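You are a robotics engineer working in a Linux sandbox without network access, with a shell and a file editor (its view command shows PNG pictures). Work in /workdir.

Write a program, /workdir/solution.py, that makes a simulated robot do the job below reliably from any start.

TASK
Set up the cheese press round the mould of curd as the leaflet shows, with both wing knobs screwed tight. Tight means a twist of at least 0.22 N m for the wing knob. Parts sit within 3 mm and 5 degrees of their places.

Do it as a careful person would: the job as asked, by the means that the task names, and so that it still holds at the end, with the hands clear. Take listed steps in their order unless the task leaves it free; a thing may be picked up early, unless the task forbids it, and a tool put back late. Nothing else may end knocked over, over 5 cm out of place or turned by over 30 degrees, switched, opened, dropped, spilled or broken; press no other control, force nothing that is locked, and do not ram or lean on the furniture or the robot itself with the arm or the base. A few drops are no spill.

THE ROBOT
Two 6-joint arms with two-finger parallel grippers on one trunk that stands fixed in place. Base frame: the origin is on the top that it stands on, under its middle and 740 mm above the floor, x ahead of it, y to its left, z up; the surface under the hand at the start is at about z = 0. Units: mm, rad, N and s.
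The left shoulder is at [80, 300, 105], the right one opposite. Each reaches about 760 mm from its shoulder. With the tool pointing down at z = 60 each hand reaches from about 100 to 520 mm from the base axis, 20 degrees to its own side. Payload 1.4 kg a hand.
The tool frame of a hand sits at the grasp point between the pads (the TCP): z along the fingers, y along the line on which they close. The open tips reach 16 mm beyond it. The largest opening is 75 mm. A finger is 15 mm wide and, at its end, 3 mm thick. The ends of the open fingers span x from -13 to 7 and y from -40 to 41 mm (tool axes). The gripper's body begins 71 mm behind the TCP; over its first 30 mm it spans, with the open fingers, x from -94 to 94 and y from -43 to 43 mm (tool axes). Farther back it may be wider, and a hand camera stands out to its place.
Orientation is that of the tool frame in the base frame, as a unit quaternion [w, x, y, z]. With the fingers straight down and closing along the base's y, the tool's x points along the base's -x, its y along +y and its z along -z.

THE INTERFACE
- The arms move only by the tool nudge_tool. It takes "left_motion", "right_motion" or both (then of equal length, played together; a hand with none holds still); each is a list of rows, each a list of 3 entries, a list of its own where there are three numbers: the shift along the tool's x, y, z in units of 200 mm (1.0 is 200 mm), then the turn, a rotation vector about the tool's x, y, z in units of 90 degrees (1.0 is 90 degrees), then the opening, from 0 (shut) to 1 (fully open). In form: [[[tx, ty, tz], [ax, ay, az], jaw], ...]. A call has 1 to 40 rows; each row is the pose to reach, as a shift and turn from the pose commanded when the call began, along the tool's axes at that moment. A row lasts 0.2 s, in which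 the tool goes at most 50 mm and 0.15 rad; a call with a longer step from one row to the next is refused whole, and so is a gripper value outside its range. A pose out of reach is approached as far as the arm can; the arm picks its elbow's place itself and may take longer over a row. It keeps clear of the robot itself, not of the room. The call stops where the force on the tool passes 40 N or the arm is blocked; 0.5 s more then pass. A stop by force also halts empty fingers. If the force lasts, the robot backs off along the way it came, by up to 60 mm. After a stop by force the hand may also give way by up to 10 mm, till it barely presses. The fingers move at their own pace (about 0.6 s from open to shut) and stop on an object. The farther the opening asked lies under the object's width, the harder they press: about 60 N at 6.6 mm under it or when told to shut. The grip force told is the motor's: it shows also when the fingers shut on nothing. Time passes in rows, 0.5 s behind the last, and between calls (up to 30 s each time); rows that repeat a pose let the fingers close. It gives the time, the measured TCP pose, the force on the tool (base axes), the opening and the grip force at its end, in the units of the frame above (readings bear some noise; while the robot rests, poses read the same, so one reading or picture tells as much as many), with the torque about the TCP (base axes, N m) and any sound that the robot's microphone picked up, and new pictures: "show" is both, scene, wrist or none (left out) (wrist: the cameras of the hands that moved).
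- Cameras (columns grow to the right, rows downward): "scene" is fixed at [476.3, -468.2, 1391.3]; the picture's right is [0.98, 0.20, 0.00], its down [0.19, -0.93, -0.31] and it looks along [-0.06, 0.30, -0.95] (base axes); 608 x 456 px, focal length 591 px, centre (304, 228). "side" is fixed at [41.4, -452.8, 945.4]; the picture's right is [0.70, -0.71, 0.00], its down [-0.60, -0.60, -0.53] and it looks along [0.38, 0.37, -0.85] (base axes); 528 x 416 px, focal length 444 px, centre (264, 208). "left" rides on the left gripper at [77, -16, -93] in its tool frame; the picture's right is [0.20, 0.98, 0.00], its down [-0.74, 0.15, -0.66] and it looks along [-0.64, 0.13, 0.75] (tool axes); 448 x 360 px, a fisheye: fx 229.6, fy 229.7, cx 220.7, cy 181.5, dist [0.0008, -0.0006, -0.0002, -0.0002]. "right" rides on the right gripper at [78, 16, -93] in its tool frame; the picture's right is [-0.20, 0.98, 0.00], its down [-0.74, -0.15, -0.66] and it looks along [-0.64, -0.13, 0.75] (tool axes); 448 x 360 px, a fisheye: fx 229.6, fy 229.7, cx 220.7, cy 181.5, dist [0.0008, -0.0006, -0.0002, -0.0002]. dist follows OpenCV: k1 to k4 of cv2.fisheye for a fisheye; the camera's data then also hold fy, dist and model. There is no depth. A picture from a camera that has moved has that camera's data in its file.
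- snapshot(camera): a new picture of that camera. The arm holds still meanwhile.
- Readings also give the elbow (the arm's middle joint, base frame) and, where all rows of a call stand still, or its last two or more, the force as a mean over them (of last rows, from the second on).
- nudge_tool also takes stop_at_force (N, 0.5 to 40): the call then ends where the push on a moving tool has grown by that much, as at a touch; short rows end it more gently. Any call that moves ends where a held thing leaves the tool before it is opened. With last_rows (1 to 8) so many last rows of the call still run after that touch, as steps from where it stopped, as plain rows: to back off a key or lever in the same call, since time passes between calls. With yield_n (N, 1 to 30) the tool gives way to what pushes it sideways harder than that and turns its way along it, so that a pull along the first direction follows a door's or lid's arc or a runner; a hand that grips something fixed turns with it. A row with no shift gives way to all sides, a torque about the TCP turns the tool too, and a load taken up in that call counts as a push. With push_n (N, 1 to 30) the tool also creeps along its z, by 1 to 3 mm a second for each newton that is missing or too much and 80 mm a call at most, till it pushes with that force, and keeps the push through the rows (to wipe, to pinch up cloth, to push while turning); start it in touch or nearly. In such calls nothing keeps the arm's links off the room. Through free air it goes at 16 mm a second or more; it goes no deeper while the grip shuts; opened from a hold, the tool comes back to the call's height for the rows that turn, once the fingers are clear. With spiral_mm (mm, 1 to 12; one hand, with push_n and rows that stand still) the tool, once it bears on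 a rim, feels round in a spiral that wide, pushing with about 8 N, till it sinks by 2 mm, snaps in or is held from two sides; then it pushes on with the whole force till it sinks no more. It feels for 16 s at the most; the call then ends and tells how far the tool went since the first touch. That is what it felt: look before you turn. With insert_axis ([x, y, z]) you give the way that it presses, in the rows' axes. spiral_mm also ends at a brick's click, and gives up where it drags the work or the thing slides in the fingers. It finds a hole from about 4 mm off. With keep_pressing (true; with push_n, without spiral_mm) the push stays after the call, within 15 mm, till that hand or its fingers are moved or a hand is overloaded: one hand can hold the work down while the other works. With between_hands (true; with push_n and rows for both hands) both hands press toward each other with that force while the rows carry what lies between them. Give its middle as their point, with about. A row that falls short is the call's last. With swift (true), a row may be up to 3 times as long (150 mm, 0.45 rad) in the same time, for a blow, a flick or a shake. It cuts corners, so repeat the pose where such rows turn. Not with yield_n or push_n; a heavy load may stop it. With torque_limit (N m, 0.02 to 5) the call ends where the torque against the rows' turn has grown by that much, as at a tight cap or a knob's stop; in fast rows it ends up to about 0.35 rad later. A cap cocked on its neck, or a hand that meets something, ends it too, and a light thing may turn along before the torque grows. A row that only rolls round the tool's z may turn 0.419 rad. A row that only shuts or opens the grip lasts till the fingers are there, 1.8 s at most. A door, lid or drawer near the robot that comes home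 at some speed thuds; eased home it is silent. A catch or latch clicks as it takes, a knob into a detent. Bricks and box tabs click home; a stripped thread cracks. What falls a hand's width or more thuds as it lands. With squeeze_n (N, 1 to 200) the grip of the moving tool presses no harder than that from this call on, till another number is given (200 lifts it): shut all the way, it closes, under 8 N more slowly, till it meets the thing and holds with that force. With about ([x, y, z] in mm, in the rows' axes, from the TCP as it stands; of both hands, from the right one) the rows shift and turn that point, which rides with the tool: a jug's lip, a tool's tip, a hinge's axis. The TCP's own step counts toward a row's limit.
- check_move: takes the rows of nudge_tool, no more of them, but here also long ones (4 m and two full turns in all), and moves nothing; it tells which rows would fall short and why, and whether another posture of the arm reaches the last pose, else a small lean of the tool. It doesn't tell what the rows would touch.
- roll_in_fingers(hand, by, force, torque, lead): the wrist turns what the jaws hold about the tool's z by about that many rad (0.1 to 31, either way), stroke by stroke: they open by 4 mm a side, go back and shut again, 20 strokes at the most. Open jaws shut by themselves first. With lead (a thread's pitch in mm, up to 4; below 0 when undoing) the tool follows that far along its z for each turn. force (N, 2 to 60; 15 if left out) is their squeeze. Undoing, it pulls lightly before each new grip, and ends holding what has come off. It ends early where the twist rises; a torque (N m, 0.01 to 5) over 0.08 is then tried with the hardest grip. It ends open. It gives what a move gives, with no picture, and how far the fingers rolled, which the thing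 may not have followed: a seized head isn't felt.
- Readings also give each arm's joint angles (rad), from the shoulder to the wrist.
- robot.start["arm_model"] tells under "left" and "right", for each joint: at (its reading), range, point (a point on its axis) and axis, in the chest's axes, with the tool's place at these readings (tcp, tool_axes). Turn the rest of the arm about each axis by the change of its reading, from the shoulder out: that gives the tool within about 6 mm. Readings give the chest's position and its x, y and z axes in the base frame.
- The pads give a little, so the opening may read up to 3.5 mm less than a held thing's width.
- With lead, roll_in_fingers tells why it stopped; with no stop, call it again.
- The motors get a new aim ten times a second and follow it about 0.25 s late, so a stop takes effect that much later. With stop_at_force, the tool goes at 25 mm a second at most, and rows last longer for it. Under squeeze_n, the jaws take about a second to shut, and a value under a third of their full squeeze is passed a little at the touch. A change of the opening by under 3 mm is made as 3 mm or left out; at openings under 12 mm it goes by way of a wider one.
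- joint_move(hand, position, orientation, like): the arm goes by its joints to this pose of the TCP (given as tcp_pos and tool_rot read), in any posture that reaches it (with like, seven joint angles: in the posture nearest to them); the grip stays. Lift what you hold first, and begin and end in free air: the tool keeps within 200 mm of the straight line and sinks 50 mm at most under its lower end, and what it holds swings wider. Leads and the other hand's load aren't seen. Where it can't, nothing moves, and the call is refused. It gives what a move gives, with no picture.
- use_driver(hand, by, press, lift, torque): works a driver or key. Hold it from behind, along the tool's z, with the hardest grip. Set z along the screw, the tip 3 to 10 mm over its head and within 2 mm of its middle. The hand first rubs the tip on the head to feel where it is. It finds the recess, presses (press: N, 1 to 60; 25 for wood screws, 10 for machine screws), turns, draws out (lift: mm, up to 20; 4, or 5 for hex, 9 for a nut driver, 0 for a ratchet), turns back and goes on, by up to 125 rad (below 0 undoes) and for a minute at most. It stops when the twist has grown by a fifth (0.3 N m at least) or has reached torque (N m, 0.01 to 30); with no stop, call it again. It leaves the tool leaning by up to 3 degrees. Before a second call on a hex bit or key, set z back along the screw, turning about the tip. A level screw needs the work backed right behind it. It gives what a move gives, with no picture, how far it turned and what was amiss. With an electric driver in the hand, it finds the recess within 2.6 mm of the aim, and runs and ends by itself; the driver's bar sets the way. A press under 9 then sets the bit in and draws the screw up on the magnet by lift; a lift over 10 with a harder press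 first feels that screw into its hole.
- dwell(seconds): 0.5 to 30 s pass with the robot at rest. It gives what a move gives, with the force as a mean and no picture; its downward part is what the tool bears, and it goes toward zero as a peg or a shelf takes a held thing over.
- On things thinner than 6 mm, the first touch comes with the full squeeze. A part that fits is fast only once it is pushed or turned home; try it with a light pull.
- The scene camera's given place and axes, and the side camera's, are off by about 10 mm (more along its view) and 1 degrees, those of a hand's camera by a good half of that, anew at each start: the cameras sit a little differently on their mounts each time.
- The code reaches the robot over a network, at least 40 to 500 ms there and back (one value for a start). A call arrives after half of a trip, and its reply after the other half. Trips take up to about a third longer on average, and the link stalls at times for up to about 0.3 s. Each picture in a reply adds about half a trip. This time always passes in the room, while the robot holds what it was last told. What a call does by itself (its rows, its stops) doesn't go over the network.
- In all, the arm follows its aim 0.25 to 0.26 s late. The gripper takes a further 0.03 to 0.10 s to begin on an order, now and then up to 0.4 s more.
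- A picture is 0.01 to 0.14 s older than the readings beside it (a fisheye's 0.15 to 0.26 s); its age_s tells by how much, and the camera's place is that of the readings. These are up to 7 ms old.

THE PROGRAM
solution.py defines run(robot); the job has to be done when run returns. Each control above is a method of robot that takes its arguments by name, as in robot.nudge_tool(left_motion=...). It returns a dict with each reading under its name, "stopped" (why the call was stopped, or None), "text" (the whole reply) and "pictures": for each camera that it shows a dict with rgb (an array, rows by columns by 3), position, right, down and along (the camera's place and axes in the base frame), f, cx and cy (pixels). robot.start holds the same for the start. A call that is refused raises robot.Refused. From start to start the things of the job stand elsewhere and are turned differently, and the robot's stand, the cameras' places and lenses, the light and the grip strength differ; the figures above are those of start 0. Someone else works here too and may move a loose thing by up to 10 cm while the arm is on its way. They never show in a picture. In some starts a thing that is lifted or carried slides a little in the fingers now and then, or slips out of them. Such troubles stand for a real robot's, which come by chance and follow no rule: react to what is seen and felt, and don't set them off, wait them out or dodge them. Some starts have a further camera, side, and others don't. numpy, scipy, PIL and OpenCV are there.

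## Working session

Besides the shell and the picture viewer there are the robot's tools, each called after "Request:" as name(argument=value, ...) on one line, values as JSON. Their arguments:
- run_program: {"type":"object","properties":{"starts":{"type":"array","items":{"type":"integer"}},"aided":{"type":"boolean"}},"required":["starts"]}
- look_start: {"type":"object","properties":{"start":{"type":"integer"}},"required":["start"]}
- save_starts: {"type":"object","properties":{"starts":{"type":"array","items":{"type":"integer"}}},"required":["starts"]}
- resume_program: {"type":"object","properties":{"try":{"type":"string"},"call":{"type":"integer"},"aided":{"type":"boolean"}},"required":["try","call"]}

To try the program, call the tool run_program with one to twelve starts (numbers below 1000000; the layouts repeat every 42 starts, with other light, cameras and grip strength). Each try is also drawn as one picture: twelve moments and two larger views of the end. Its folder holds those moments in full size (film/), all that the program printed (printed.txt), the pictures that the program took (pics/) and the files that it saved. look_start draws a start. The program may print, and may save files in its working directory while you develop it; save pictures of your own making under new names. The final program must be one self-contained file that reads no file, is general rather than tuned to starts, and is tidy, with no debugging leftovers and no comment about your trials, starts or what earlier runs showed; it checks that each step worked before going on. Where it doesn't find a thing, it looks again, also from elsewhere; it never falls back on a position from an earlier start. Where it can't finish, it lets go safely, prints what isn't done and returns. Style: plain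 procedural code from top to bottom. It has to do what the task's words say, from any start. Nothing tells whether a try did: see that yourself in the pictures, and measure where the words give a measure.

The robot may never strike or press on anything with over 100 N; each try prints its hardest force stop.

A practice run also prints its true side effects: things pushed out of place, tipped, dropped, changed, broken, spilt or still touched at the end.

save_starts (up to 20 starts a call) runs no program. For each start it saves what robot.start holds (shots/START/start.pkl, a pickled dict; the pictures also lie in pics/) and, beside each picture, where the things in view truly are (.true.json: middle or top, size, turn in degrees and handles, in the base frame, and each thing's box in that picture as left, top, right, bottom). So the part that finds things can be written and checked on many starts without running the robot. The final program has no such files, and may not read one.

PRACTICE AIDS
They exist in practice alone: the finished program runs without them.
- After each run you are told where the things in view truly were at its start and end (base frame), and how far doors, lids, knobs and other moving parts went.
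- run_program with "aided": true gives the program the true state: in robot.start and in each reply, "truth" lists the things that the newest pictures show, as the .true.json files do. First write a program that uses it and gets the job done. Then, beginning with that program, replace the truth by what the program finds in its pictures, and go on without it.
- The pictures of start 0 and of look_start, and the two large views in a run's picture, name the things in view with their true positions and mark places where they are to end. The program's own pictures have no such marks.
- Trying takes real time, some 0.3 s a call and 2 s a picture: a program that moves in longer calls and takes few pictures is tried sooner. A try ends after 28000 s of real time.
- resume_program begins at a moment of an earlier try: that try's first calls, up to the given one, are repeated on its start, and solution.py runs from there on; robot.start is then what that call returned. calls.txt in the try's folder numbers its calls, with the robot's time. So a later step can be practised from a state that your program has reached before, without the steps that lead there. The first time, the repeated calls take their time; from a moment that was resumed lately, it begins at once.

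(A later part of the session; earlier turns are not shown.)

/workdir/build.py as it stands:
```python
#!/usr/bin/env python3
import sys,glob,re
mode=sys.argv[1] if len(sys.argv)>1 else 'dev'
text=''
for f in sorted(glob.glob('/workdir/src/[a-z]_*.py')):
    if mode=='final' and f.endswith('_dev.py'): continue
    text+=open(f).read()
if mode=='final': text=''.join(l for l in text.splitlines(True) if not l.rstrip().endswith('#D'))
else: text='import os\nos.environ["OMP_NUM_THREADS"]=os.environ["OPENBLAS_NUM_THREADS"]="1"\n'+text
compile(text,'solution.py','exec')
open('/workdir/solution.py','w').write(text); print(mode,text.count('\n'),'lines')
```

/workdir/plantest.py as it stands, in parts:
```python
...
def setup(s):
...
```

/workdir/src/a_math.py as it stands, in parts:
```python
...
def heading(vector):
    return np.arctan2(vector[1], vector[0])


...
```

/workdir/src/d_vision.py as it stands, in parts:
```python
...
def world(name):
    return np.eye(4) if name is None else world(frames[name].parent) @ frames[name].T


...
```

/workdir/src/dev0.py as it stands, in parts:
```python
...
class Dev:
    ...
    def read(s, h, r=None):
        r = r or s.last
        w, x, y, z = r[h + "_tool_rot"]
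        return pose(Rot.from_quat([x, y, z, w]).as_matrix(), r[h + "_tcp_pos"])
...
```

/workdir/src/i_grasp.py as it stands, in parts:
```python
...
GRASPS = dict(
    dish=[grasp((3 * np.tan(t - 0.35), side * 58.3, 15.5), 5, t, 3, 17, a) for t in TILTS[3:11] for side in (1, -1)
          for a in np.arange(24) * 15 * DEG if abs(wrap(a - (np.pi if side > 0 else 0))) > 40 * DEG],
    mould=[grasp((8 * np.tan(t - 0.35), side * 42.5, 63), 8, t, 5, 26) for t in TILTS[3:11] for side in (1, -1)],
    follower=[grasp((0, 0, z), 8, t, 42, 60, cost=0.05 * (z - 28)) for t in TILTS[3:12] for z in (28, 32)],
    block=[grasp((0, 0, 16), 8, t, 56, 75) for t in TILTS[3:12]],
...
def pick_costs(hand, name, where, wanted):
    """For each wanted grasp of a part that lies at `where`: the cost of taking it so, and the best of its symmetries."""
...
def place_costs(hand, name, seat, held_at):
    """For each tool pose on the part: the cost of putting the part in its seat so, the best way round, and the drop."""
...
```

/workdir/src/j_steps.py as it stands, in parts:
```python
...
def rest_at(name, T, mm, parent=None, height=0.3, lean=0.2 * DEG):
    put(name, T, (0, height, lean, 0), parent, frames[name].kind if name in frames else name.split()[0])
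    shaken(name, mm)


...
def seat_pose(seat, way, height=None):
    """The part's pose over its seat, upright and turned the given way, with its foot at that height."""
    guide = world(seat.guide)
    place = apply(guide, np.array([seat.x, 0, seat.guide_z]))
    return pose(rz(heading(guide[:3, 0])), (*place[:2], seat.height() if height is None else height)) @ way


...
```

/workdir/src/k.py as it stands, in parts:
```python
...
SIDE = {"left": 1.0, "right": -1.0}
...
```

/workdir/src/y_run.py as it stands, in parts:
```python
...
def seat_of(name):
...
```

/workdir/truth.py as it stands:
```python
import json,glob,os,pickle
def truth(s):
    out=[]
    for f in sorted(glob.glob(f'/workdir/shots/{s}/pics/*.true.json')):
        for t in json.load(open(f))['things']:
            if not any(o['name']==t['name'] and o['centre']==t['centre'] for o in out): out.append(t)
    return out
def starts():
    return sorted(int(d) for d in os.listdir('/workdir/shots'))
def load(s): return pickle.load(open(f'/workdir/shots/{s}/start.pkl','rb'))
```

```bash
cd /workdir && cat src/i_grasp.py src/j_steps.py src/y_run.py src/z_dev.py
```

```text
# ---------------------------------------------------------------- grasps

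TILTS = np.array([-60, -45, -30, -15, 0, 10, 20, 28, 35, 42, 48, 54, 60, 66, 75]) * DEG
WEIGHT = dict(dish=1.0, mould=3.0, follower=0.8, block=0.4, wooden_bar=0.9, metal_bar=1.6, spring=0.2, washer=0.0, knob=0.15, pin=0.1)
LIFT = dict(pin=40.0)


def grasp(point, depth, tilt, width, opening, turn=0.0, cost=0.0):
    """The tool's pose on a part: the pads' middle line, `depth` from the tips, meets the point."""
    R = ry(-tilt) @ DOWN
    T = pose(rz(turn)) @ pose(R, np.array(point, float) - R @ [-0.42 * depth, 0, 16 - 0.9 * depth])
    return Record(T=T, width=width, opening=opening, cost=cost + 0.3 * (tilt - 0.3) ** 2)


def turns(count):
    return np.array([pose(rz(2 * np.pi * k / count)) for k in range(count)])


def with_flip(poses, height):
    return np.concatenate([poses, shift(0, 0, height) @ pose(rx(np.pi)) @ poses])


GRASPS = dict(
    dish=[grasp((3 * np.tan(t - 0.35), side * 58.3, 15.5), 5, t, 3, 17, a) for t in TILTS[3:11] for side in (1, -1)
          for a in np.arange(24) * 15 * DEG if abs(wrap(a - (np.pi if side > 0 else 0))) > 40 * DEG],
    mould=[grasp((8 * np.tan(t - 0.35), side * 42.5, 63), 8, t, 5, 26) for t in TILTS[3:11] for side in (1, -1)],
    follower=[grasp((0, 0, z), 8, t, 42, 60, cost=0.05 * (z - 28)) for t in TILTS[3:12] for z in (28, 32)],
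    block=[grasp((0, 0, 16), 8, t, 56, 75) for t in TILTS[3:12]],
    wooden_bar=[grasp((x, 0, 13), 7, t, 32, 52, cost=(x / 45) ** 2) for t in TILTS[1:13] for x in range(-60, 61, 12)],
    metal_bar=[grasp((x, 0, 5), 8, t, 28, 48, cost=(x / 35) ** 2) for t in TILTS[1:13] for x in range(-60, 61, 12)],
    spring=[grasp((0, 0, 25), depth, t, 22, 42, cost=0.06 * (9 - depth)) for t in TILTS[4:] for depth in (9, 5)],
    washer=[grasp((0, 0, 2.3), 5, t, 26, 42) for t in TILTS[4:]],
    knob=[grasp((0, 0, 17), depth, t, 48, 66, cost=0.08 * (8 - depth)) for t in np.r_[TILTS[4:], np.pi / 2] for depth in (8, 4.5)],
    pin=[grasp((0, 0, 76), 7, t, 18, 40) for t in TILTS[4:]],
)
SYMMETRY = dict(dish=turns(1), mould=turns(24), follower=turns(24), block=turns(24), wooden_bar=turns(2), metal_bar=turns(2),
                spring=with_flip(turns(24), D["sh"]), washer=turns(24), knob=turns(2), pin=turns(24))


def strain(hand, tools, opening, ignore=(), extra=()):
    """A cost for each series of tool poses (shape n, k, 4, 4) by how near it comes to things and to the joints' ends."""
    qs = joints_for(hand, tools)
    room = joint_room(qs).min(1)
    cost = np.where(room > 0.06, 0.1 / np.maximum(room, 0.06) + 0.12 * ((qs[:, 0, 4] - np.pi / 2) ** 2 + qs[:, 0, 5] ** 2), np.inf)
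    good = np.flatnonzero(room > 0.06)
    if len(good):
        near = clearance(hand, qs[good].reshape(-1, 6), hand_balls(hand, opening), ignore, extra, False, 12).reshape(len(good), -1).min(1)
        cost[good] += np.where(near > 1, 3 / np.maximum(near, 1), np.inf)
    return cost


def pick_costs(hand, name, where, wanted):
    """For each wanted grasp of a part that lies at `where`: the cost of taking it so, and the best of its symmetries."""
    kind = frames[name].kind
    grasps, symmetry = GRASPS[kind], SYMMETRY[kind]
    costs = np.full((len(grasps), len(symmetry)), np.inf)
    if wanted.any():
        at = (where @ symmetry[None] @ np.array([g.T for g in grasps])[wanted, None]).reshape(-1, 4, 4)
        tools = np.stack([at, at @ shift(0, 0, -22), at @ shift(0, 0, -60), shift(0, 0, LIFT.get(kind, 30)) @ at], 1)
        level = (np.abs(at[:, 2, 1]) < 0.6) & (at[:, 2, 2] < -0.3)
        found = np.full(len(at), np.inf)
        found[level] = strain(hand, tools[level, :3], grasps[0].opening, [name], [(kind, where)])
        found[joint_room(joints_for(hand, tools[:, 3])) < 0.04] = np.inf
        costs[wanted] = (found + 6 * at[:, 2, 1] ** 2).reshape(-1, len(symmetry))
    return costs.min(1), costs.argmin(1)


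def place_costs(hand, name, seat, held_at):
    """For each tool pose on the part: the cost of putting the part in its seat so, the best way round, and the drop."""
    opening = GRASPS[frames[name].kind][0].opening
    parts = np.array([seat_pose(seat, way) for way in seat.ways])
    at = (parts[None] @ held_at[:, None]).reshape(-1, 4, 4)
    rise = seat.entry() - seat.height()
    costs = strain(hand, np.stack([shift(0, 0, rise + up) @ at for up in (0, 25)], 1), opening - 10, [name])
    costs += np.tile(seat.way_costs, len(held_at))
    drops, lowest = np.zeros(len(at)), np.full(len(at), np.inf)
    for drop in seat.drops:
        todo = np.flatnonzero(np.isfinite(costs) & (lowest > 0.8 + 0.05 * drop))
        low = shift(0, 0, drop) @ at[todo]
        tools = np.stack([low, shift(0, 0, (rise - drop) / 2) @ low, low @ shift(0, 0, -20), low @ shift(0, 0, -45)], 1)
        cost = strain(hand, tools, opening - 6, [name]) + 0.05 * drop
        better = todo[cost < lowest[todo]]
        lowest[better], drops[better] = cost[cost < lowest[todo]], drop
    costs, drops = (costs + lowest).reshape(len(held_at), -1) / 2, drops.reshape(len(held_at), -1)
    return costs.min(1), costs.argmin(1), drops[np.arange(len(held_at)), costs.argmin(1)]


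def free_spots(name):
    """Places on the top, the handiest first, where a part could be set down clear of everything."""
    grid = np.array([(x, y, 5.0) for x in range(170, 480, 25) for y in range(-450, 451, 25)])
    room = np.min([solid_distance(solid, grid) for solid in FIXTURES], 0)
    for other in set(things()) - {name}:
        for solid in MODELS[frames[other].kind].solids:
            room = np.minimum(room, np.min([solid_distance(solid, apply(inv(world(other)), grid + UP * z)) for z in (0, 12)], 0))
    room -= MODELS[frames[name].kind].radius
    cost = np.where(room > 20, norm(grid[:, :2] - (250, 0)) / 300 - np.minimum(room, 90) / 60, np.inf)
    spots = []
    while np.isfinite(cost.min()) and len(spots) < 7:
        spots.append(grid[cost.argmin(), :2])
        cost[norm(grid[:, :2] - spots[-1]) < 90] = np.inf
    return spots


def plan_transfer(name, seat):
    """Chooses the hand and the grasp that take a part to its seat, or else to a spot from where another grasp will."""
    kind = frames[name].kind
    grasps = GRASPS[kind]
    own, every = np.array([g.cost for g in grasps]), np.ones(len(grasps), bool)
    now = {hand: pick_costs(hand, name, world(name), every) for hand in SIDE}
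    then = {hand: place_costs(hand, name, seat, np.array([g.T for g in grasps]))[0] + own for hand in SIDE}

    def best(first, second):
        return min(((first[hand] + second[hand]).min(), hand, (first[hand] + second[hand]).argmin()) for hand in SIDE)

    def plan(hand, k, cost, spot=None):
        return Record(hand=hand, grasp=grasps[k], symmetry=SYMMETRY[kind][now[hand][1][k]], cost=cost, spot=spot)

    cost, hand, k = best({hand: now[hand][0] for hand in SIDE}, then)
    chosen = plan(hand, k, cost)
    rests = [RESTING[kind][0]] + [RESTING[kind][1]] * (kind == "knob")
    for spot in free_spots(name) if cost > 6 else []:
        for where in [shift(*spot, 0) @ turn @ rest for rest in rests for turn in turns(1 if kind in ROUND else 8)]:
            there = {hand: pick_costs(hand, name, where, np.isfinite(now[hand][0]) | np.isfinite(then[hand])) for hand in SIDE}
            there_costs = {hand: there[hand][0] for hand in SIDE}
            first, hand, k = best({hand: now[hand][0] for hand in SIDE}, there_costs)
            cost = 0.5 * first + best(there_costs, then)[0] + 2
            if cost < chosen.cost:
                chosen = plan(hand, k, cost, where @ SYMMETRY[kind][there[hand][1][k]])
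        if chosen.cost < 7.5:
            break
    return chosen


# ---------------------------------------------------------------- taking a part

def rest_at(name, T, mm, parent=None, height=0.3, lean=0.2 * DEG):
    put(name, T, (0, height, lean, 0), parent, frames[name].kind if name in frames else name.split()[0])
    shaken(name, mm)


def sight(hand, name):
    if look(hand, name).get(name, 0) < SEEN:
        raise Setback(f"the {name} isn't where it was")


def pick(name, plan):
    hand, grip, arm = plan.hand, plan.grasp, arms[plan.hand]
    leaning = 0.1 < abs(world(name)[2, 1]) < 0.9
    rest_at(name, world(name) @ plan.symmetry, 3, None, *((1.5, 2 * DEG) if leaning else ()))
    expected = world(name)

    def tool(back):
        return world(name) @ grip.T @ shift(0, 0, -back)

    standoffs = np.array([shift(0, 0, up) @ tool(back) for back, up in ((85, 25), (80, 0), (60, 0))])
    qs = joints_for(hand, standoffs)
    good = joint_room(qs) > 0.05
    good[good] = clearance(hand, qs[good], hand_balls(hand, 75)) > 15
    travel(hand, standoffs[np.r_[good[:-1], True].argmax()], max(grip.opening, 50))
    sight(hand, name)
    if way_length(expected, world(name)) > 40:
        raise Setback(f"the {name} has moved")
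    glide(hand, tool(28), 20, jaws=grip.opening / 75)
    sight(hand, name)
    glide(hand, tool(12), 8)
    settle(hand, tool(12), 1.5, tries=2)
    glide(hand, tool(0), 6)
    settle(hand, tool(0), 1.0, tries=2)
    set_jaws(hand, 0)
    note("closed", name, round(arm.gap, 1), (inv(grip.T) @ inv(world(name)) @ world(hand))[:3, 3])  #D
    if abs(arm.gap - grip.width + 1) > 4:
        let_go(hand, grip.opening)
        shaken(name, 6)
        raise Setback(f"the fingers didn't close on the {name}")
    grasped = inv(world(name)) @ world(hand)
    across = grip.T[:3, 1]
    grasped[:3, :3] = turn_onto(grasped[:3, 1], across) @ grasped[:3, :3]
    grasped[:3, 3] -= across * (across @ (grasped[:3, 3] - grip.T[:3, 3]))
    put(name, world(hand) @ inv(grasped), (0.2, 0.2, 0, 0), hand)
    slid(name, 2.0)
    arm.held, arm.weight, arm.held_gap = name, WEIGHT[frames[name].kind], arm.gap
    glide(hand, shift(0, 0, LIFT.get(frames[name].kind, 30)) @ world(hand), 8)
    note("lifted", name, round(arm.gap, 1), "bias", arm.bias / DEG)  #D
    check_hold(hand)


def check_hold(hand):
    arm = arms[hand]
    if arm.gap < arm.held_gap - 2.5 - 0.05 * arm.held_gap or arm.gap < 0.5:
        raise Setback(f"the {arm.held} has slipped out")


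def let_go(hand, opening, parent=None):
    """Opens the fingers and draws them back."""
    arm, name = arms[hand], arms[hand].held
    if name:
        rest_at(name, world(name), 1.5, parent, 1.5, 1 * DEG)
        arm.held = None
        drive(hand, [arm.q], learn=False)
    set_jaws(hand, opening)
    glide(hand, world(hand) @ shift(0, 0, -45), 14)


# ---------------------------------------------------------------- putting a part in its seat

def seat_pose(seat, way, height=None):
    """The part's pose over its seat, upright and turned the given way, with its foot at that height."""
    guide = world(seat.guide)
    place = apply(guide, np.array([seat.x, 0, seat.guide_z]))
    return pose(rz(heading(guide[:3, 0])), (*place[:2], seat.height() if height is None else height)) @ way


def make_seat(kind, guide, guide_z, support, support_z, x=0.0, drops=(0,)):
    """A seat: the part goes in at the height `guide_z` of its guide and comes to rest at `support_z` on its support."""
    ways, costs = turns(2 if kind in ("dish", "wooden_bar", "metal_bar") else 24), 0.0
    if kind == "dish":
        outward = -(world(guide) @ ways)[:, 0, 1]
        costs = np.where(outward > 0.5, np.inf, 0)
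    leans = dict(washer=(0, 8, 15), spring=(0, 3)).get(kind, (0,))
    return Record(guide=guide, guide_z=guide_z, x=x, drops=drops,
                  ways=np.array([way @ pose(ry(-lean * DEG)) for lean in leans for way in ways]),
                  way_costs=np.concatenate([costs + np.full(len(ways), 0.12 * lean) for lean in leans]),
                  entry=lambda: world(guide)[2, 3] + guide_z, height=lambda: world(support)[2, 3] + support_z)


def lower_into(hand, name, seat):
    """Brings the held part over its seat, lines it up by both hand cameras, and lowers it in. Returns its way round."""
    arm, other, kind = arms[hand], OTHER[hand], frames[name].kind
    slid(name, 1.0)
    look(hand, name)
    cost, way, drop = (v[0] for v in place_costs(hand, name, seat, inv(frames[name].T)[None]))
    note("place", name, "cost", round(cost, 2), "drop", drop)  #D
    if not np.isfinite(cost):
        raise Setback(f"the {name} can't be put in as it is held")

    def tool(height):
        return seat_pose(seat, seat.ways[way], height) @ inv(frames[name].T)

    def holes():
        return apply(frames[name].T, np.array([[-ROD_X, 0, 0], [ROD_X, 0, 0]]) if kind.endswith("bar") else np.zeros((1, 3)))

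    travel(hand, tool(seat.entry() + 25))
    check_hold(hand)
    slid(name, 2.0)
    look(hand, name)
    targets = [apply(seat_pose(seat, turn, seat.entry() + up), np.array([x, 0, 0])) for up in (3, 10) for turn in turns(2)
               for x in ((ROD_X + 21,) if kind.endswith("bar") else (0,))]
    watched = go_and_see(other, targets, 170, 0.5, targets[0] - world(hand + " camera")[:3, 3], [tool(seat.entry()), tool(seat.height() + drop)])
    cameras = [other] * watched + [hand]
    glide(hand, tool(seat.entry() + 10), 8)
    for attempt in range(4):
        for _ in range(3):
            for camera in cameras:
                look(camera, name, seat.guide)
            off = settle(hand, tool(seat.entry() + 6), 2.5, holes(), tries=0)
            settle(hand, tool(seat.entry() + 6), 0.6, holes())
            note("lined up", round(off, 1), (apply(world(hand), holes()) - apply(tool(seat.entry()), holes())).round(1).tolist())  #D
            if off < 2.5:
                break
        check_hold(hand)
        if feel_in(hand, name, tool, holes(), seat):
            break
        glide(hand, tool(seat.entry() + 8), 6)
        slid(name, 1.5)
        shaken("base", 1.0)
    else:
        raise Setback(f"the {name} doesn't go in")
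    return tool, drop, cameras


def feel_in(hand, name, tool, holes, seat):
    """Lowers the part on to the mouth of its seat and, if it stays there, rubs it round till it sinks in."""
    arm, entry = arms[hand], seat.entry()
    depth = min(8.0, entry - seat.height())

    def sunk():
        note("sunk", (apply(world(hand), holes) - apply(tool(entry), holes)).round(1).tolist(), link.reply[hand + "_contact_force"])  #D
        return entry - world(name)[2, 3]

    glide(hand, tool(entry + 2), 3)
    settle(hand, tool(entry + 2), 0.6, holes, tries=2)
    glide(hand, tool(entry - depth), 2.5, learn=False)
    if sunk() > 0.55 * depth:
        return True
    press = give(hand, arm.q, -1.5 * UP, holes.mean(0))
    for radius in (2.0, 3.5, 5.0):
        angles = np.arange(20) * np.pi / 4
        circle_path = [shift(*(radius * min(1, (k + 1) / 4, (19 - k) / 4) * np.array([np.cos(a), np.sin(a)])), 0) @ tool(entry - 3) for k, a in enumerate(angles)]
        drive(hand, joints_for(hand, np.array(circle_path)), press, learn=False)
        if sunk() > 0.55 * depth:
            return True
    return False


def place(hand, name, seat):
    arm = arms[hand]
    tool, drop, cameras = lower_into(hand, name, seat)
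    glide(hand, tool(seat.height() + drop + 3), 7, learn=False)
    note("lowered", (world(hand) - tool(seat.height()))[:3, 3], link.reply[hand + "_contact_force"])  #D
    arm.weight *= 0.5
    glide(hand, tool(seat.height() + drop - 2 * (drop == 0)), 3, learn=False)
    note("seated", (world(hand) - tool(seat.height()))[:3, 3], link.reply[hand + "_contact_force"])  #D
    yaw = heading((world(name) @ inv(seat_pose(seat, np.eye(4))))[:3, 0])
    let_go(hand, GRASPS[frames[name].kind][0].opening - 6, "base")
    rest_at(name, seat_pose(seat, pose(rz(yaw))), 1.5, "base", 2.0, 1 * DEG)
    shaken("base", 1.0)
    for camera in cameras:
        look(camera, name)
    note("placed", name, (inv(world("base")) @ world(name))[:3, 3], "seat z", round(seat.height(), 1))  #D


def set_down(hand, name, where):
    def tool(up):
        return shift(0, 0, up) @ where @ inv(frames[name].T)

    look(hand, name)
    travel(hand, tool(30))
    check_hold(hand)
    look(hand, name)
    glide(hand, tool(6), 8)
    settle(hand, tool(5), 1.5, tries=1)
    glide(hand, tool(-1), 3, learn=False)
    let_go(hand, GRASPS[frames[name].kind][0].opening)
    rest_at(name, where, 4)


def fetch(name, seat):
    """Takes a part with a grasp that suits its seat, if need be after setting it down elsewhere; returns the hand."""
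    for _ in range(3):
        plan = plan_transfer(name, seat)
        note("plan", name, plan.hand, "cost", round(plan.cost, 2), "tilt", round(np.degrees(np.arccos(-plan.grasp.T[2, 2]))), plan.grasp.T[:3, 3], None if plan.spot is None else plan.spot[:3, 2:].T)  #D
        if not np.isfinite(plan.cost):
            raise Setback(f"there is no way to take the {name}")
        park(OTHER[plan.hand])
        pick(name, plan)
        if plan.spot is None:
            return plan.hand
        set_down(plan.hand, name, plan.spot)
    raise Setback(f"no grasp of the {name} suits its seat")


# ---------------------------------------------------------------- the job

def seat_of(name):
    kind, d = name.split()[0], Record(**D)
    x = ROD_X * (1 if name.endswith("1") else -1)
    if kind == "dish":
        return make_seat(kind, "base", d.ringz + 3, "base", d.bh)
    if kind == "mould":
        return make_seat(kind, "dish", 9, "dish", 2.5)
    if kind == "follower":
        return make_seat(kind, "mould", d.mh, "mould", d.curd, drops=(0, 4, 8))
    if kind == "block":
        return make_seat(kind, "follower", d.fph, "follower", d.fbh)
    if kind == "wooden_bar":
        return make_seat(kind, "base", d.rodtop, "block", d.kh, drops=(0, 4, 12, 25, 40))
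    if kind == "spring":
        return make_seat(kind, "base", d.rodtop, "wooden_bar", d.wh, x, drops=(0, 10, 25, 40))
    if kind == "metal_bar":
        return make_seat(kind, "base", d.rodtop, "spring 1", d.sh, drops=(0, 6, 12))
    if kind == "washer":
        return make_seat(kind, "base", d.rodtop, "metal_bar", d.mz, x, drops=(4, 8, 12))
    if kind == "knob":
        return make_seat(kind, "base", d.rodtop, "base", d.rodtop - 6, x)
    return make_seat(kind, "metal_bar", d.mz, "wooden_bar", d.wh, drops=(0, 10, 20))


ORDER = ["dish", "mould", "follower", "block", "wooden_bar", "spring 1", "spring 2", "metal_bar", "washer 1", "washer 2", "knob 1", "knob 2", "pin"]


def run(robot):
    link.robot = robot
    done = dev_start(robot)  #D
    for name in ORDER:
        if name in done: continue  #D
        dev_step(name, done)  #D
        if name.startswith("knob"): break  #D
        seat = seat_of(name)
        hand = fetch(name, seat)
        place(hand, name, seat)
        done.append(name)
        dev_truth(name)  #D


# ---------------------------------------------------------------- development only
import glob, os, pickle, sys, time
sys.path.insert(0, "/workdir")
np.set_printoptions(precision=2, suppress=True, linewidth=170)
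KIND = {'cheese press base': 'base', 'whey dish': 'dish', 'curd mould': 'mould', 'follower disc': 'follower', 'pusher block': 'block', 'wooden pressing bar': 'wooden_bar', 'metal cross bar': 'metal_bar', 'press spring': 'spring', 'nylon washer': 'washer', 'wing knob': 'knob', 'gauge pin': 'pin', 'peg board': 'board', 'bar rest': 'rest', 'leaflet': 'leaflet'}
DEV = Record(calls=0, views=0, truth=[], start=None, offline=False)


class Counting:
    def __init__(self, robot): self.robot = robot
    def __getattr__(self, key):
        f = getattr(self.robot, key)
        if not callable(f): return f
        def call(**kw):
            r = f(**kw); DEV.calls += 1
            if key == "snapshot" and r.get("truth"): DEV.truth = r["truth"]
            return r
        return call


def note(*a):
    print(f"[{DEV.calls} {link.reply['clock'] if link.reply else 0:.0f}s {time.process_time():.0f}c]", *a, flush=True)


def truth_pose(t):
    k = KIND[t['name']]; c = np.array(t['centre']); yaw = t['yaw'] * DEG
    if t['tilt'] > 60:
        return shift(c[0], c[1], 0) @ pose(rz(yaw)) @ RESTING[k][-1]
    T = pose(rz(yaw), [c[0], c[1], t['foot_top_z'][0]])
    return T @ shift(0, 8, 0) if k == 'dish' else T


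def draw(view, names, s=2, rgb=None, crop=None, gamma=0.8, colours={}):
    im = (np.clip((view.rgb if rgb is None else rgb) / 255., 0, 1) ** gamma * 255).astype(np.uint8)[..., ::-1]
    im = cv2.resize(im, None, fx=s, fy=s, interpolation=cv2.INTER_CUBIC)
    for n in names:
        e = outline(view, n, 3.5)
        if len(e.points) < 1: continue
        for p in linearise(e)[0]: cv2.circle(im, tuple(((p + 0.5) * s * 16 - 8).astype(int)), 10 if s < 3 else 16, colours.get(n, (0, 255, 0)), -1, cv2.LINE_AA, 4)
    if crop is not None:
        c, r = crop; x0, y0 = int((c[0] - r) * s), int((c[1] - r) * s); w = int(2 * r * s)
        im = cv2.copyMakeBorder(im, w, w, w, w, 0)[y0 + w:y0 + 2 * w, x0 + w:x0 + 2 * w]
    return im[::-1, ::-1].copy() if view.fisheye else im


def dev_state():
    return dict(frames=frames, arms=arms, cov=belief.cov, calls=DEV.calls, views=DEV.views, extra={k: v for k, v in vars(link).items() if k not in ("robot", "reply")})


def load_state(s):
    frames.clear(); frames.update(s["frames"]); arms.clear(); arms.update(s["arms"]); belief.cov = s["cov"]
    DEV.calls, DEV.views = s["calls"], s["views"]; vars(link).update(s.get("extra", {}))


def trace_view(view, found, wanted):
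    if DEV.offline: return
    DEV.views += 1; os.makedirs("dbg", exist_ok=True); tag = f"dbg/{DEV.views:03d}_{view.camera.split()[0]}"
    s = dev_state(); s["cov"] = s["cov"].astype(np.float32)
    pickle.dump(dict(state=s, picture={**view.picture, "rgb": cv2.imencode(".png", view.picture["rgb"])[1]}, camera=view.camera, found=found, truth=DEV.truth), open(tag + ".pkl", "wb"))
    low = {n: round(a, 2) for n, a in found.items() if a < 0.4 or n in wanted}
    note("look", DEV.views, view.camera.split()[0], len(found), low)


def dev_truth(name):
    for t in DEV.truth:
        if KIND[t["name"]] in (frames[name].kind, "base"):
            note("  truth", KIND[t["name"]], t["centre"], t["foot_top_z"], t["yaw"], t["tilt"])
    note("  mine", world(name)[:3, 3], "base", world("base")[:3, 3], round(heading(world("base")[:3, 0]) / DEG, 1))


def dev_step(name, done):
    os.makedirs("ck", exist_ok=True)
    pickle.dump(dict(state=dev_state(), done=list(done), q={h: arms[h].q for h in arms}, clock=link.reply["clock"]), open(f"ck/{DEV.calls}.pkl", "wb"))
    note("=====", name, "checkpoint", DEV.calls)


def dev_start(robot):
    link.robot = Counting(robot); link.reply = robot.start
    if robot.start["clock"] > 0.5:
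        best = None
        for f in glob.glob("/workdir/runs/*/ck/*.pkl"):
            if os.path.dirname(os.path.dirname(f)) != open("/workdir/resume.txt").read().strip(): continue
            c = pickle.load(open(f, "rb")); d = sum(np.abs(c["q"][h] - read_joints(robot.start, h)).sum() for h in SIDE) + 1e-4 * abs(c["clock"] - robot.start["clock"])
            if best is None or d < best[0]: best = d, c, f
        load_state(best[1]["state"]); print("resumed", best[2], best[0]); take_readings(robot.start)
        return best[1]["done"]
    for hand in SIDE:
        add_hand(hand, read_joints(robot.start, hand), robot.start[hand + "_finger_gap"])
    import truth
    centre = [t for t in robot.start["truth"] if t["name"].startswith("cheese")][0]["centre"]
    known = [t for s in truth.starts() if any(t["centre"] == centre for t in truth.truth(s)) for t in truth.truth(s)]
    listed = []
    for t in robot.start["truth"] + known:
        if not any(o["name"] == t["name"] and norm(np.array(o["centre"]) - t["centre"]) < 8 for o in listed): listed.append(t)
    for t in listed:
        k = KIND[t["name"]]; n = k if k not in ("spring", "washer", "knob") else f"{k} {1 + sum(x.startswith(k) for x in frames)}"
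        if n not in frames: rest_at(n, truth_pose(t), 3)
    if "rest" not in frames:
        m, w = world("metal_bar"), world("wooden_bar")
        rest_at("rest", shift(0, 0, -14) @ m @ shift(0, 33 * np.sign((inv(m) @ w)[1, 3]), 0), 4)
    note(things())
    for hand in SIDE:
        look(hand)
    return []
```

View /workdir/start0/pics/000_scene.png

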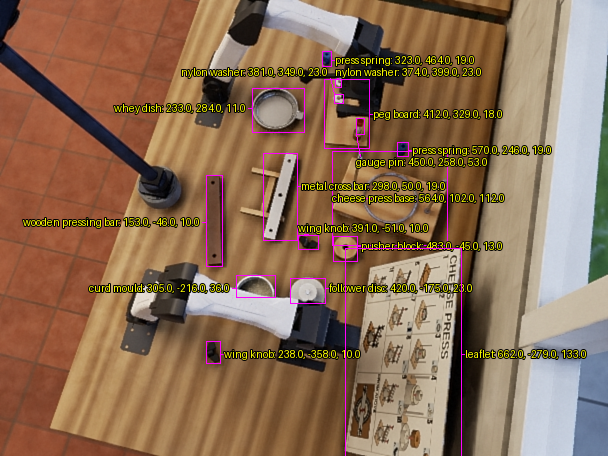

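```bash
cd /workdir && python3 - <<'E'
import re
p='src/i_grasp.py'; s=open(p).read()
s=s.replace('''rests = [RESTING[kind][0]] + [RESTING[kind][1]] * (kind == "knob")''','''rests = RESTING[kind][:2 if kind == "knob" else 1]''')
open(p,'w').write(s)
E
OMP_NUM_THREADS=1 timeout 550 python3 plantest.py 1 4 5 34
```

```text
1 dih l28/2.5 mod l28/1.1 for l42/1.0 blk l42/1.4 wor l45/inf sp1 l48/1.0 sp2 l42/1.0 mer l45/inf wa1 l42/1.8d12 wa2 l42/1.7d12 kn1 l0/inf kn2 l0/inf pin l48/0.9 1s
4 dih l28/1.4 mod l42/1.2 for l48/1.2 blk l35/1.4 wor l42/1.9d12 sp1 l42/1.0 sp2 l0/inf mer l48/1.8 wa1 l42/1.6d4 wa2 l48/2.9d12 kn1 l0/inf kn2 l0/inf pin l60/1.2 1s
5 dih l10/1.4 mod r35/1.2 for l35/1.0 blk r42/1.2 wor l48/4.5d12 sp1 l42/1.1 sp2 l35/1.2 mer l48/2.5 wa1 l42/1.7d12 wa2 l35/1.7d12 kn1 l0/inf kn2 l0/inf pin l48/0.9 1s
34 dih l>l35/1.8 mod l48/1.3 for l48/1.4 blk r>l48/1.9 wor l48/4.3d40 sp1 l0/inf sp2 l48/1.3 mer l48/3.4 wa1 l0/inf wa2 l48/1.8d4 kn1 l0/inf kn2 l0/inf pin l66/1.4 1s
```

```bash
cd /workdir && sed -i 's/knob=\[grasp((0, 0, 17), depth, t, 48, 66, cost/knob=[grasp((0, 0, 17), depth, t, 48, 66, np.pi \/ 2, cost/' src/i_grasp.py && cat > t1.py <<'E'
from plantest import *
def dbg(s,target):
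    setup(s)
    for name in ORDER:
        seat=seat_of(name)
        if name==target:
            kind=frames[name].kind; gs=GRASPS[kind]
            print(s,name,'at',world(name)[:3,3],np.degrees(heading(world(name)[:3,0])),'z',world(name)[:3,2],'base',world('base')[:3,3],np.degrees(heading(world('base')[:3,0])))
            for h in SIDE:
                a=pick_costs(h,name,world(name),np.ones(len(gs),bool))[0]; b=place_costs(h,name,seat,np.array([g.T for g in gs]))[0]
                tl=lambda m:sorted(set(int(round(np.degrees(np.arctan2(np.hypot(*gs[k].T[:2,2]),-gs[k].T[2,2])))) for k in np.flatnonzero(np.isfinite(m))))
                print(' ',h,'pick',tl(a),'place',tl(b))
            return
        rest_at(name,seat_pose(seat,np.eye(4)),1)
for a in sys.argv[1:]:
    s,t=a.split(':'); dbg(int(s),t)
E
OMP_NUM_THREADS=1 python3 t1.py 1:wooden_bar 1:metal_bar "4:spring 2" "34:spring 1" "34:washer 1" "1:knob 1" "34:knob 1"; OMP_NUM_THREADS=1 timeout 550 python3 plantest.py $(seq 0 17) 19 $(seq 21 30) $(seq 32 41) 60
```

```text
1 wooden_bar at [145. 129.   0.] 91.0 z [0. 0. 1.] base [440. 155.   0.] -79.0
  left pick [0, 10, 15, 20, 28, 30, 35, 42, 48] place [54, 60]
  right pick [0, 10, 20, 28, 35, 42, 48] place []
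1 metal_bar at [266. 135.  14.] -98.0 z [0. 0. 1.] base [440. 155.   0.] -79.0
  left pick [0, 10, 15, 20, 28, 30, 35, 42, 48] place [48, 54, 60]
  right pick [10, 20, 28, 35, 42, 48] place []
4 spring 2 at [520. 436.   0.] 107.0 z [0. 0. 1.] base [549. 174.   0.] 176.0
  left pick [10, 20, 28, 35, 42, 48] place [60, 66, 75]
  right pick [] place []
34 spring 1 at [606. 244.   0.] -168.0 z [0. 0. 1.] base [595.  92.   0.] -8.0
  left pick [28, 35, 42, 48] place [75]
  right pick [] place []
34 washer 1 at [420. 381.  20.] -87.0 z [0. 0. 1.] base [595.  92.   0.] -8.0
  left pick [0, 10, 20, 28, 35, 42, 48] place [60, 66, 75]
  right pick [] place [75]
1 knob 1 at [173.87 -73.84   8.08] -114.00000000000001 z [-0.91  0.41  0.  ] base [440. 155.   0.] -79.0
  left pick [] place [42, 48, 54, 60, 66, 75, 90]
  right pick [90] place [48, 54, 60, 66, 75, 90]
34 knob 1 at [449.73 -53.68   8.08] 169.0 z [0.19 0.98 0.  ] base [595.  92.   0.] -8.0
  left pick [] place [75, 90]
  right pick [] place [90]
0 dih l15/3.4 mod l48/1.3 for l48/1.3 blk l42/1.6 wor l48/3.1d25 sp1 l0/inf sp2 l42/1.1 mer l48/2.1 wa1 l0/inf wa2 l42/1.8d4 kn1 r90/2.5 kn2 r90/2.8 pin l66/1.3 1s
1 dih l28/2.5 mod l28/1.1 for l42/1.0 blk l42/1.4 wor l45/inf sp1 l48/1.0 sp2 l42/1.0 mer l45/inf wa1 l42/1.8d12 wa2 l42/1.7d12 kn1 r90/2.4 kn2 r90/2.3 pin l48/0.9 1s
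2 dih l35/1.6 mod r35/1.7 for r42/1.2 blk r42/1.7 wor r48/3.0d40 sp1 l0/inf sp2 l48/1.1 mer r48/2.5 wa1 l48/3.3d12 wa2 l48/1.9d12 kn1 r90/2.5 kn2 r75/2.4 pin r66/1.2 1s
3 dih r35/1.3 mod r35/1.2 for r42/1.1 blk r42/1.4 wor r48/2.3d25 sp1 l0/inf sp2 l48/1.1 mer r48/2.1 wa1 l0/inf wa2 l48/1.8d12 kn1 l0/inf kn2 r75/2.3 pin l66/1.2 1s
4 dih l28/1.4 mod l42/1.2 for l48/1.2 blk l35/1.4 wor l42/1.9d12 sp1 l42/1.0 sp2 l0/inf mer l48/1.8 wa1 l42/1.6d4 wa2 l48/2.9d12 kn1 l90/2.3 kn2 r>l75/2.7 pin l60/1.2 1s
5 dih l10/1.4 mod r35/1.2 for l35/1.0 blk r42/1.2 wor l48/4.5d12 sp1 l42/1.1 sp2 l35/1.2 mer l48/2.5 wa1 l42/1.7d12 wa2 l35/1.7d12 kn1 r66/2.6 kn2 r75/2.4 pin l48/0.9 1s
6 dih l28/1.5 mod l35/1.1 for l42/1.1 blk l48/1.7 wor l42/2.2d12 sp1 l42/0.9 sp2 l>l54/3.8 mer l48/1.9 wa1 l35/1.7d12 wa2 l48/2.4d12 kn1 r75/2.6 kn2 r>l90/2.4 pin l54/1.0 1s
7 dih l28/1.3 mod l28/1.1 for l42/1.0 blk l42/1.2 wor r54/5.7d25 sp1 l35/1.6 sp2 l42/0.9 mer l45/inf wa1 l35/1.7d12 wa2 l35/1.7d12 kn1 r75/2.3 kn2 l0/inf pin l54/1.0 1s
8 dih l28/1.5 mod l35/1.1 for l42/1.1 blk l42/1.3 wor l48/2.1d25 sp1 l54/1.6 sp2 l42/1.1 mer l48/1.9 wa1 l48/2.5d12 wa2 l35/1.7d12 kn1 r90/2.6 kn2 l0/inf pin l54/1.1 1s
9 dih l28/1.5 mod l42/1.2 for r42/1.0 blk r35/1.4 wor l45/inf sp1 r48/1.0 sp2 l42/1.0 mer l45/inf wa1 l48/1.9d12 wa2 l35/1.7d12 kn1 l0/inf kn2 l0/inf pin l54/1.0 2s
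10 dih l28/1.4 mod l28/1.1 for l35/1.0 blk l42/1.1 wor l45/inf sp1 l35/1.4 sp2 l42/0.9 mer l45/inf wa1 l42/1.7d12 wa2 l42/1.7d12 kn1 r75/2.4 kn2 r90/2.5 pin l48/0.9 1s
11 dih l10/1.8 mod l42/1.2 for r42/1.0 blk r42/1.2 wor l45/inf sp1 l48/2.1 sp2 l42/1.1 mer l45/inf wa1 l48/2.0d12 wa2 l35/1.7d12 kn1 l0/inf kn2 r90/2.2 pin l54/1.0 1s
12 dih l28/1.6 mod l28/1.1 for l48/1.2 blk l28/1.4 wor l35/2.0d4 sp1 l48/1.6 sp2 l42/1.0 mer l35/1.7 wa1 l48/2.0d12 wa2 l42/1.6d4 kn1 r>l90/2.7 kn2 l0/inf pin l54/1.0 1s
13 dih l28/1.6 mod l35/1.1 for l42/1.1 blk r>l35/1.3 wor l48/2.4d12 sp1 l54/4.0 sp2 l48/1.0 mer l48/1.9 wa1 l48/2.4d12 wa2 l42/1.7d12 kn1 r>l90/2.4 kn2 l0/inf pin l60/1.0 1s
14 dih l28/1.4 mod l42/1.2 for r48/1.1 blk l35/1.1 wor l45/inf sp1 l35/2.0 sp2 l42/1.0 mer l45/inf wa1 l42/1.7d12 wa2 l42/1.7d12 kn1 r75/2.4 kn2 r90/2.4 pin l48/0.9 1s
15 dih l28/1.4 mod l35/1.1 for l48/1.3 blk l42/1.3 wor l45/inf sp1 l48/1.1 sp2 l0/inf mer l45/infd12 wa1 l42/1.7d12 wa2 l42/1.6d12 kn1 r90/2.2 kn2 r90/2.7 pin l54/1.0 1s
16 dih l28/1.5 mod l42/1.1 for l48/1.1 blk l48/2.1 wor l48/3.3d12 sp1 l0/inf sp2 l0/inf mer l42/3.2 wa1 l48/2.7d12 wa2 l42/1.7d12 kn1 l90/2.5 kn2 r75/2.6 pin l60/1.1 1s
17 dih l20/1.4 mod l42/1.2 for l48/1.1 blk r48/1.6 wor l42/2.4d12 sp1 l0/inf sp2 l54/4.0 mer l48/2.1 wa1 l42/1.7d12 wa2 l48/2.4d12 kn1 l0/inf kn2 r90/2.3 pin l60/1.0 1s
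19 dih l10/2.0 mod l28/1.1 for l35/0.9 blk l35/1.1 wor l45/inf sp1 l35/1.8 sp2 l48/0.9 mer l45/inf wa1 l48/1.5d12 wa2 l48/1.4d12 kn1 r75/2.5 kn2 l0/inf pin l54/1.0 1s
21 dih l28/1.8 mod l28/1.1 for l42/1.0 blk l35/1.1 wor l45/inf sp1 l35/1.4 sp2 l35/1.3 mer l45/inf wa1 l48/1.4d12 wa2 l48/1.4d12 kn1 r90/3.1 kn2 l0/inf pin l48/0.9 1s
22 dih r42/2.1 mod r28/1.1 for r28/1.0 blk r28/1.1 wor l45/inf sp1 r42/1.0 sp2 r48/1.9 mer l45/inf wa1 l48/2.7d12 wa2 l48/1.7d12 kn1 l0/inf kn2 r90/2.2 pin l60/1.1 2s
23 dih l28/1.3 mod l42/1.1 for l48/1.1 blk l28/1.1 wor l45/inf sp1 l42/1.1 sp2 l42/1.2 mer l45/inf wa1 l42/1.7d12 wa2 l35/1.7d12 kn1 r66/2.6 kn2 r90/2.5 pin l48/0.9 1s
24 dih l28/1.3 mod l42/1.1 for l35/1.4 blk r48/1.6 wor l45/inf sp1 l42/1.0 sp2 l48/1.1 mer l45/inf wa1 l42/1.7d12 wa2 l35/1.7d12 kn1 r90/2.2 kn2 l0/inf pin l48/0.9 1s
25 dih l28/2.2 mod l28/1.1 for l42/1.0 blk l42/1.2 wor l45/inf sp1 l48/1.0 sp2 l28/1.8 mer l45/inf wa1 l42/1.7d12 wa2 l42/1.7d12 kn1 r90/2.5 kn2 r90/2.3 pin l54/0.9 1s
26 dih l10/2.3 mod l28/1.2 for r42/1.1 blk l35/1.1 wor r>r48/3.5d25 sp1 l35/1.6 sp2 l28/1.7 mer r48/2.0 wa1 l42/1.7d12 wa2 l35/1.7d12 kn1 r75/2.4 kn2 r90/2.2 pin l48/0.9 1s
27 dih l20/1.3 mod l42/1.2 for l54/1.8 blk l48/1.7 wor l42/2.8d12 sp1 l42/1.0 sp2 l>l54/3.7 mer l42/2.4 wa1 l42/1.7d12 wa2 l48/2.4d12 kn1 r75/2.6 kn2 l75/2.4 pin l54/1.0 1s
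28 dih l28/1.5 mod l35/1.1 for l42/1.1 blk l48/1.6 wor l35/2.1d4 sp1 l48/1.5 sp2 l42/0.9 mer l35/1.8 wa1 l48/2.0d12 wa2 l42/1.7d12 kn1 r90/2.5 kn2 r75/2.8 pin l54/1.0 1s
29 dih l28/1.4 mod l28/1.1 for l35/0.9 blk l28/1.1 wor l45/inf sp1 l42/1.2 sp2 l35/1.1 mer l45/inf wa1 l42/1.7d12 wa2 l42/1.7d12 kn1 l0/inf kn2 l0/inf pin l48/0.9 2s
30 dih r48/1.8 mod l48/1.2 for r42/1.1 blk r42/1.7 wor l48/3.2d40 sp1 l42/1.1 sp2 l0/inf mer l48/2.5 wa1 l42/1.8d12 wa2 l0/inf kn1 l0/inf kn2 r75/2.6 pin r66/1.2 1s
32 dih l28/1.2 mod l35/1.1 for l42/1.0 blk l28/1.1 wor l45/inf sp1 l42/1.2 sp2 l35/1.9 mer l45/infd12 wa1 l42/1.7d12 wa2 l42/1.6d12 kn1 r90/3.0 kn2 r90/2.3 pin l54/0.9 1s
33 dih r28/1.4 mod r28/1.1 for r28/1.0 blk r28/1.4 wor l>r35/1.9d4 sp1 r54/3.8 sp2 r54/3.8 mer r35/3.9 wa1 r42/1.7d4 wa2 r48/2.4d12 kn1 r75/2.3 kn2 l0/inf pin r60/1.0 1s
34 dih l>l35/1.8 mod l48/1.3 for l48/1.4 blk r>l48/1.9 wor l48/4.3d40 sp1 l0/inf sp2 l48/1.3 mer l48/3.4 wa1 l0/inf wa2 l48/1.8d4 kn1 l0/inf kn2 r90/2.4 pin l66/1.3 1s
35 dih l20/1.5 mod l35/1.2 for l28/1.1 blk l28/1.3 wor l42/2.5d12 sp1 l42/1.1 sp2 l0/inf mer l42/2.1 wa1 l42/1.6d4 wa2 l48/2.6d12 kn1 r66/3.7 kn2 r90/2.9 pin l60/1.1 1s
36 dih l20/1.4 mod l42/1.2 for r48/1.3 blk l42/1.2 wor r48/3.3d40 sp1 l42/1.1 sp2 l48/1.6 mer r48/2.6 wa1 l42/1.7d12 wa2 l48/2.1d12 kn1 l0/inf kn2 r90/2.6 pin l54/1.0 1s
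37 dih r42/1.4 mod l48/1.3 for r48/1.3 blk r42/2.0 wor r48/3.6d25 sp1 l54/1.3 sp2 l0/inf mer r48/2.1 wa1 l48/2.0d12 wa2 l48/3.1d12 kn1 r90/2.3 kn2 l0/inf pin r66/1.2 1s
38 dih l28/1.8 mod l48/1.2 for r48/1.7 blk l35/2.0 wor l48/2.6d25 sp1 l0/inf sp2 l42/1.1 mer l48/2.3 wa1 l0/inf wa2 l42/1.7d4 kn1 l0/inf kn2 l0/inf pin l60/1.2 1s
39 dih l28/1.2 mod l42/1.2 for l35/1.3 blk l28/1.1 wor l45/inf sp1 l42/1.0 sp2 l35/1.2 mer l45/inf wa1 l42/1.7d12 wa2 l42/1.7d12 kn1 r90/2.4 kn2 r90/3.7 pin l54/1.0 1s
40 dih r28/1.5 mod r35/1.1 for r42/1.0 blk r28/1.2 wor l>r42/2.2d12 sp1 l48/1.8 sp2 l>r54/3.8 mer r48/1.8 wa1 r48/1.8d12 wa2 r48/2.4d12 kn1 l0/inf kn2 r90/2.3 pin r60/1.0 1s
41 dih l10/2.7 mod l42/1.1 for l35/0.9 blk l48/1.5 wor l45/inf sp1 l42/1.1 sp2 l48/1.0 mer l45/inf wa1 l42/1.7d12 wa2 l35/1.7d12 kn1 r60/2.7 kn2 l90/2.3 pin l48/0.9 1s
60 dih l10/1.3 mod l28/1.1 for l42/1.0 blk l35/1.1 wor l45/inf sp1 l42/1.0 sp2 l42/1.0 mer l45/inf wa1 l42/1.7d12 wa2 l42/1.7d12 kn1 l0/inf kn2 l0/inf pin l42/1.1 2s
```

```bash
cd /workdir && ./build.py dev
```

```text
dev 1621 lines
```

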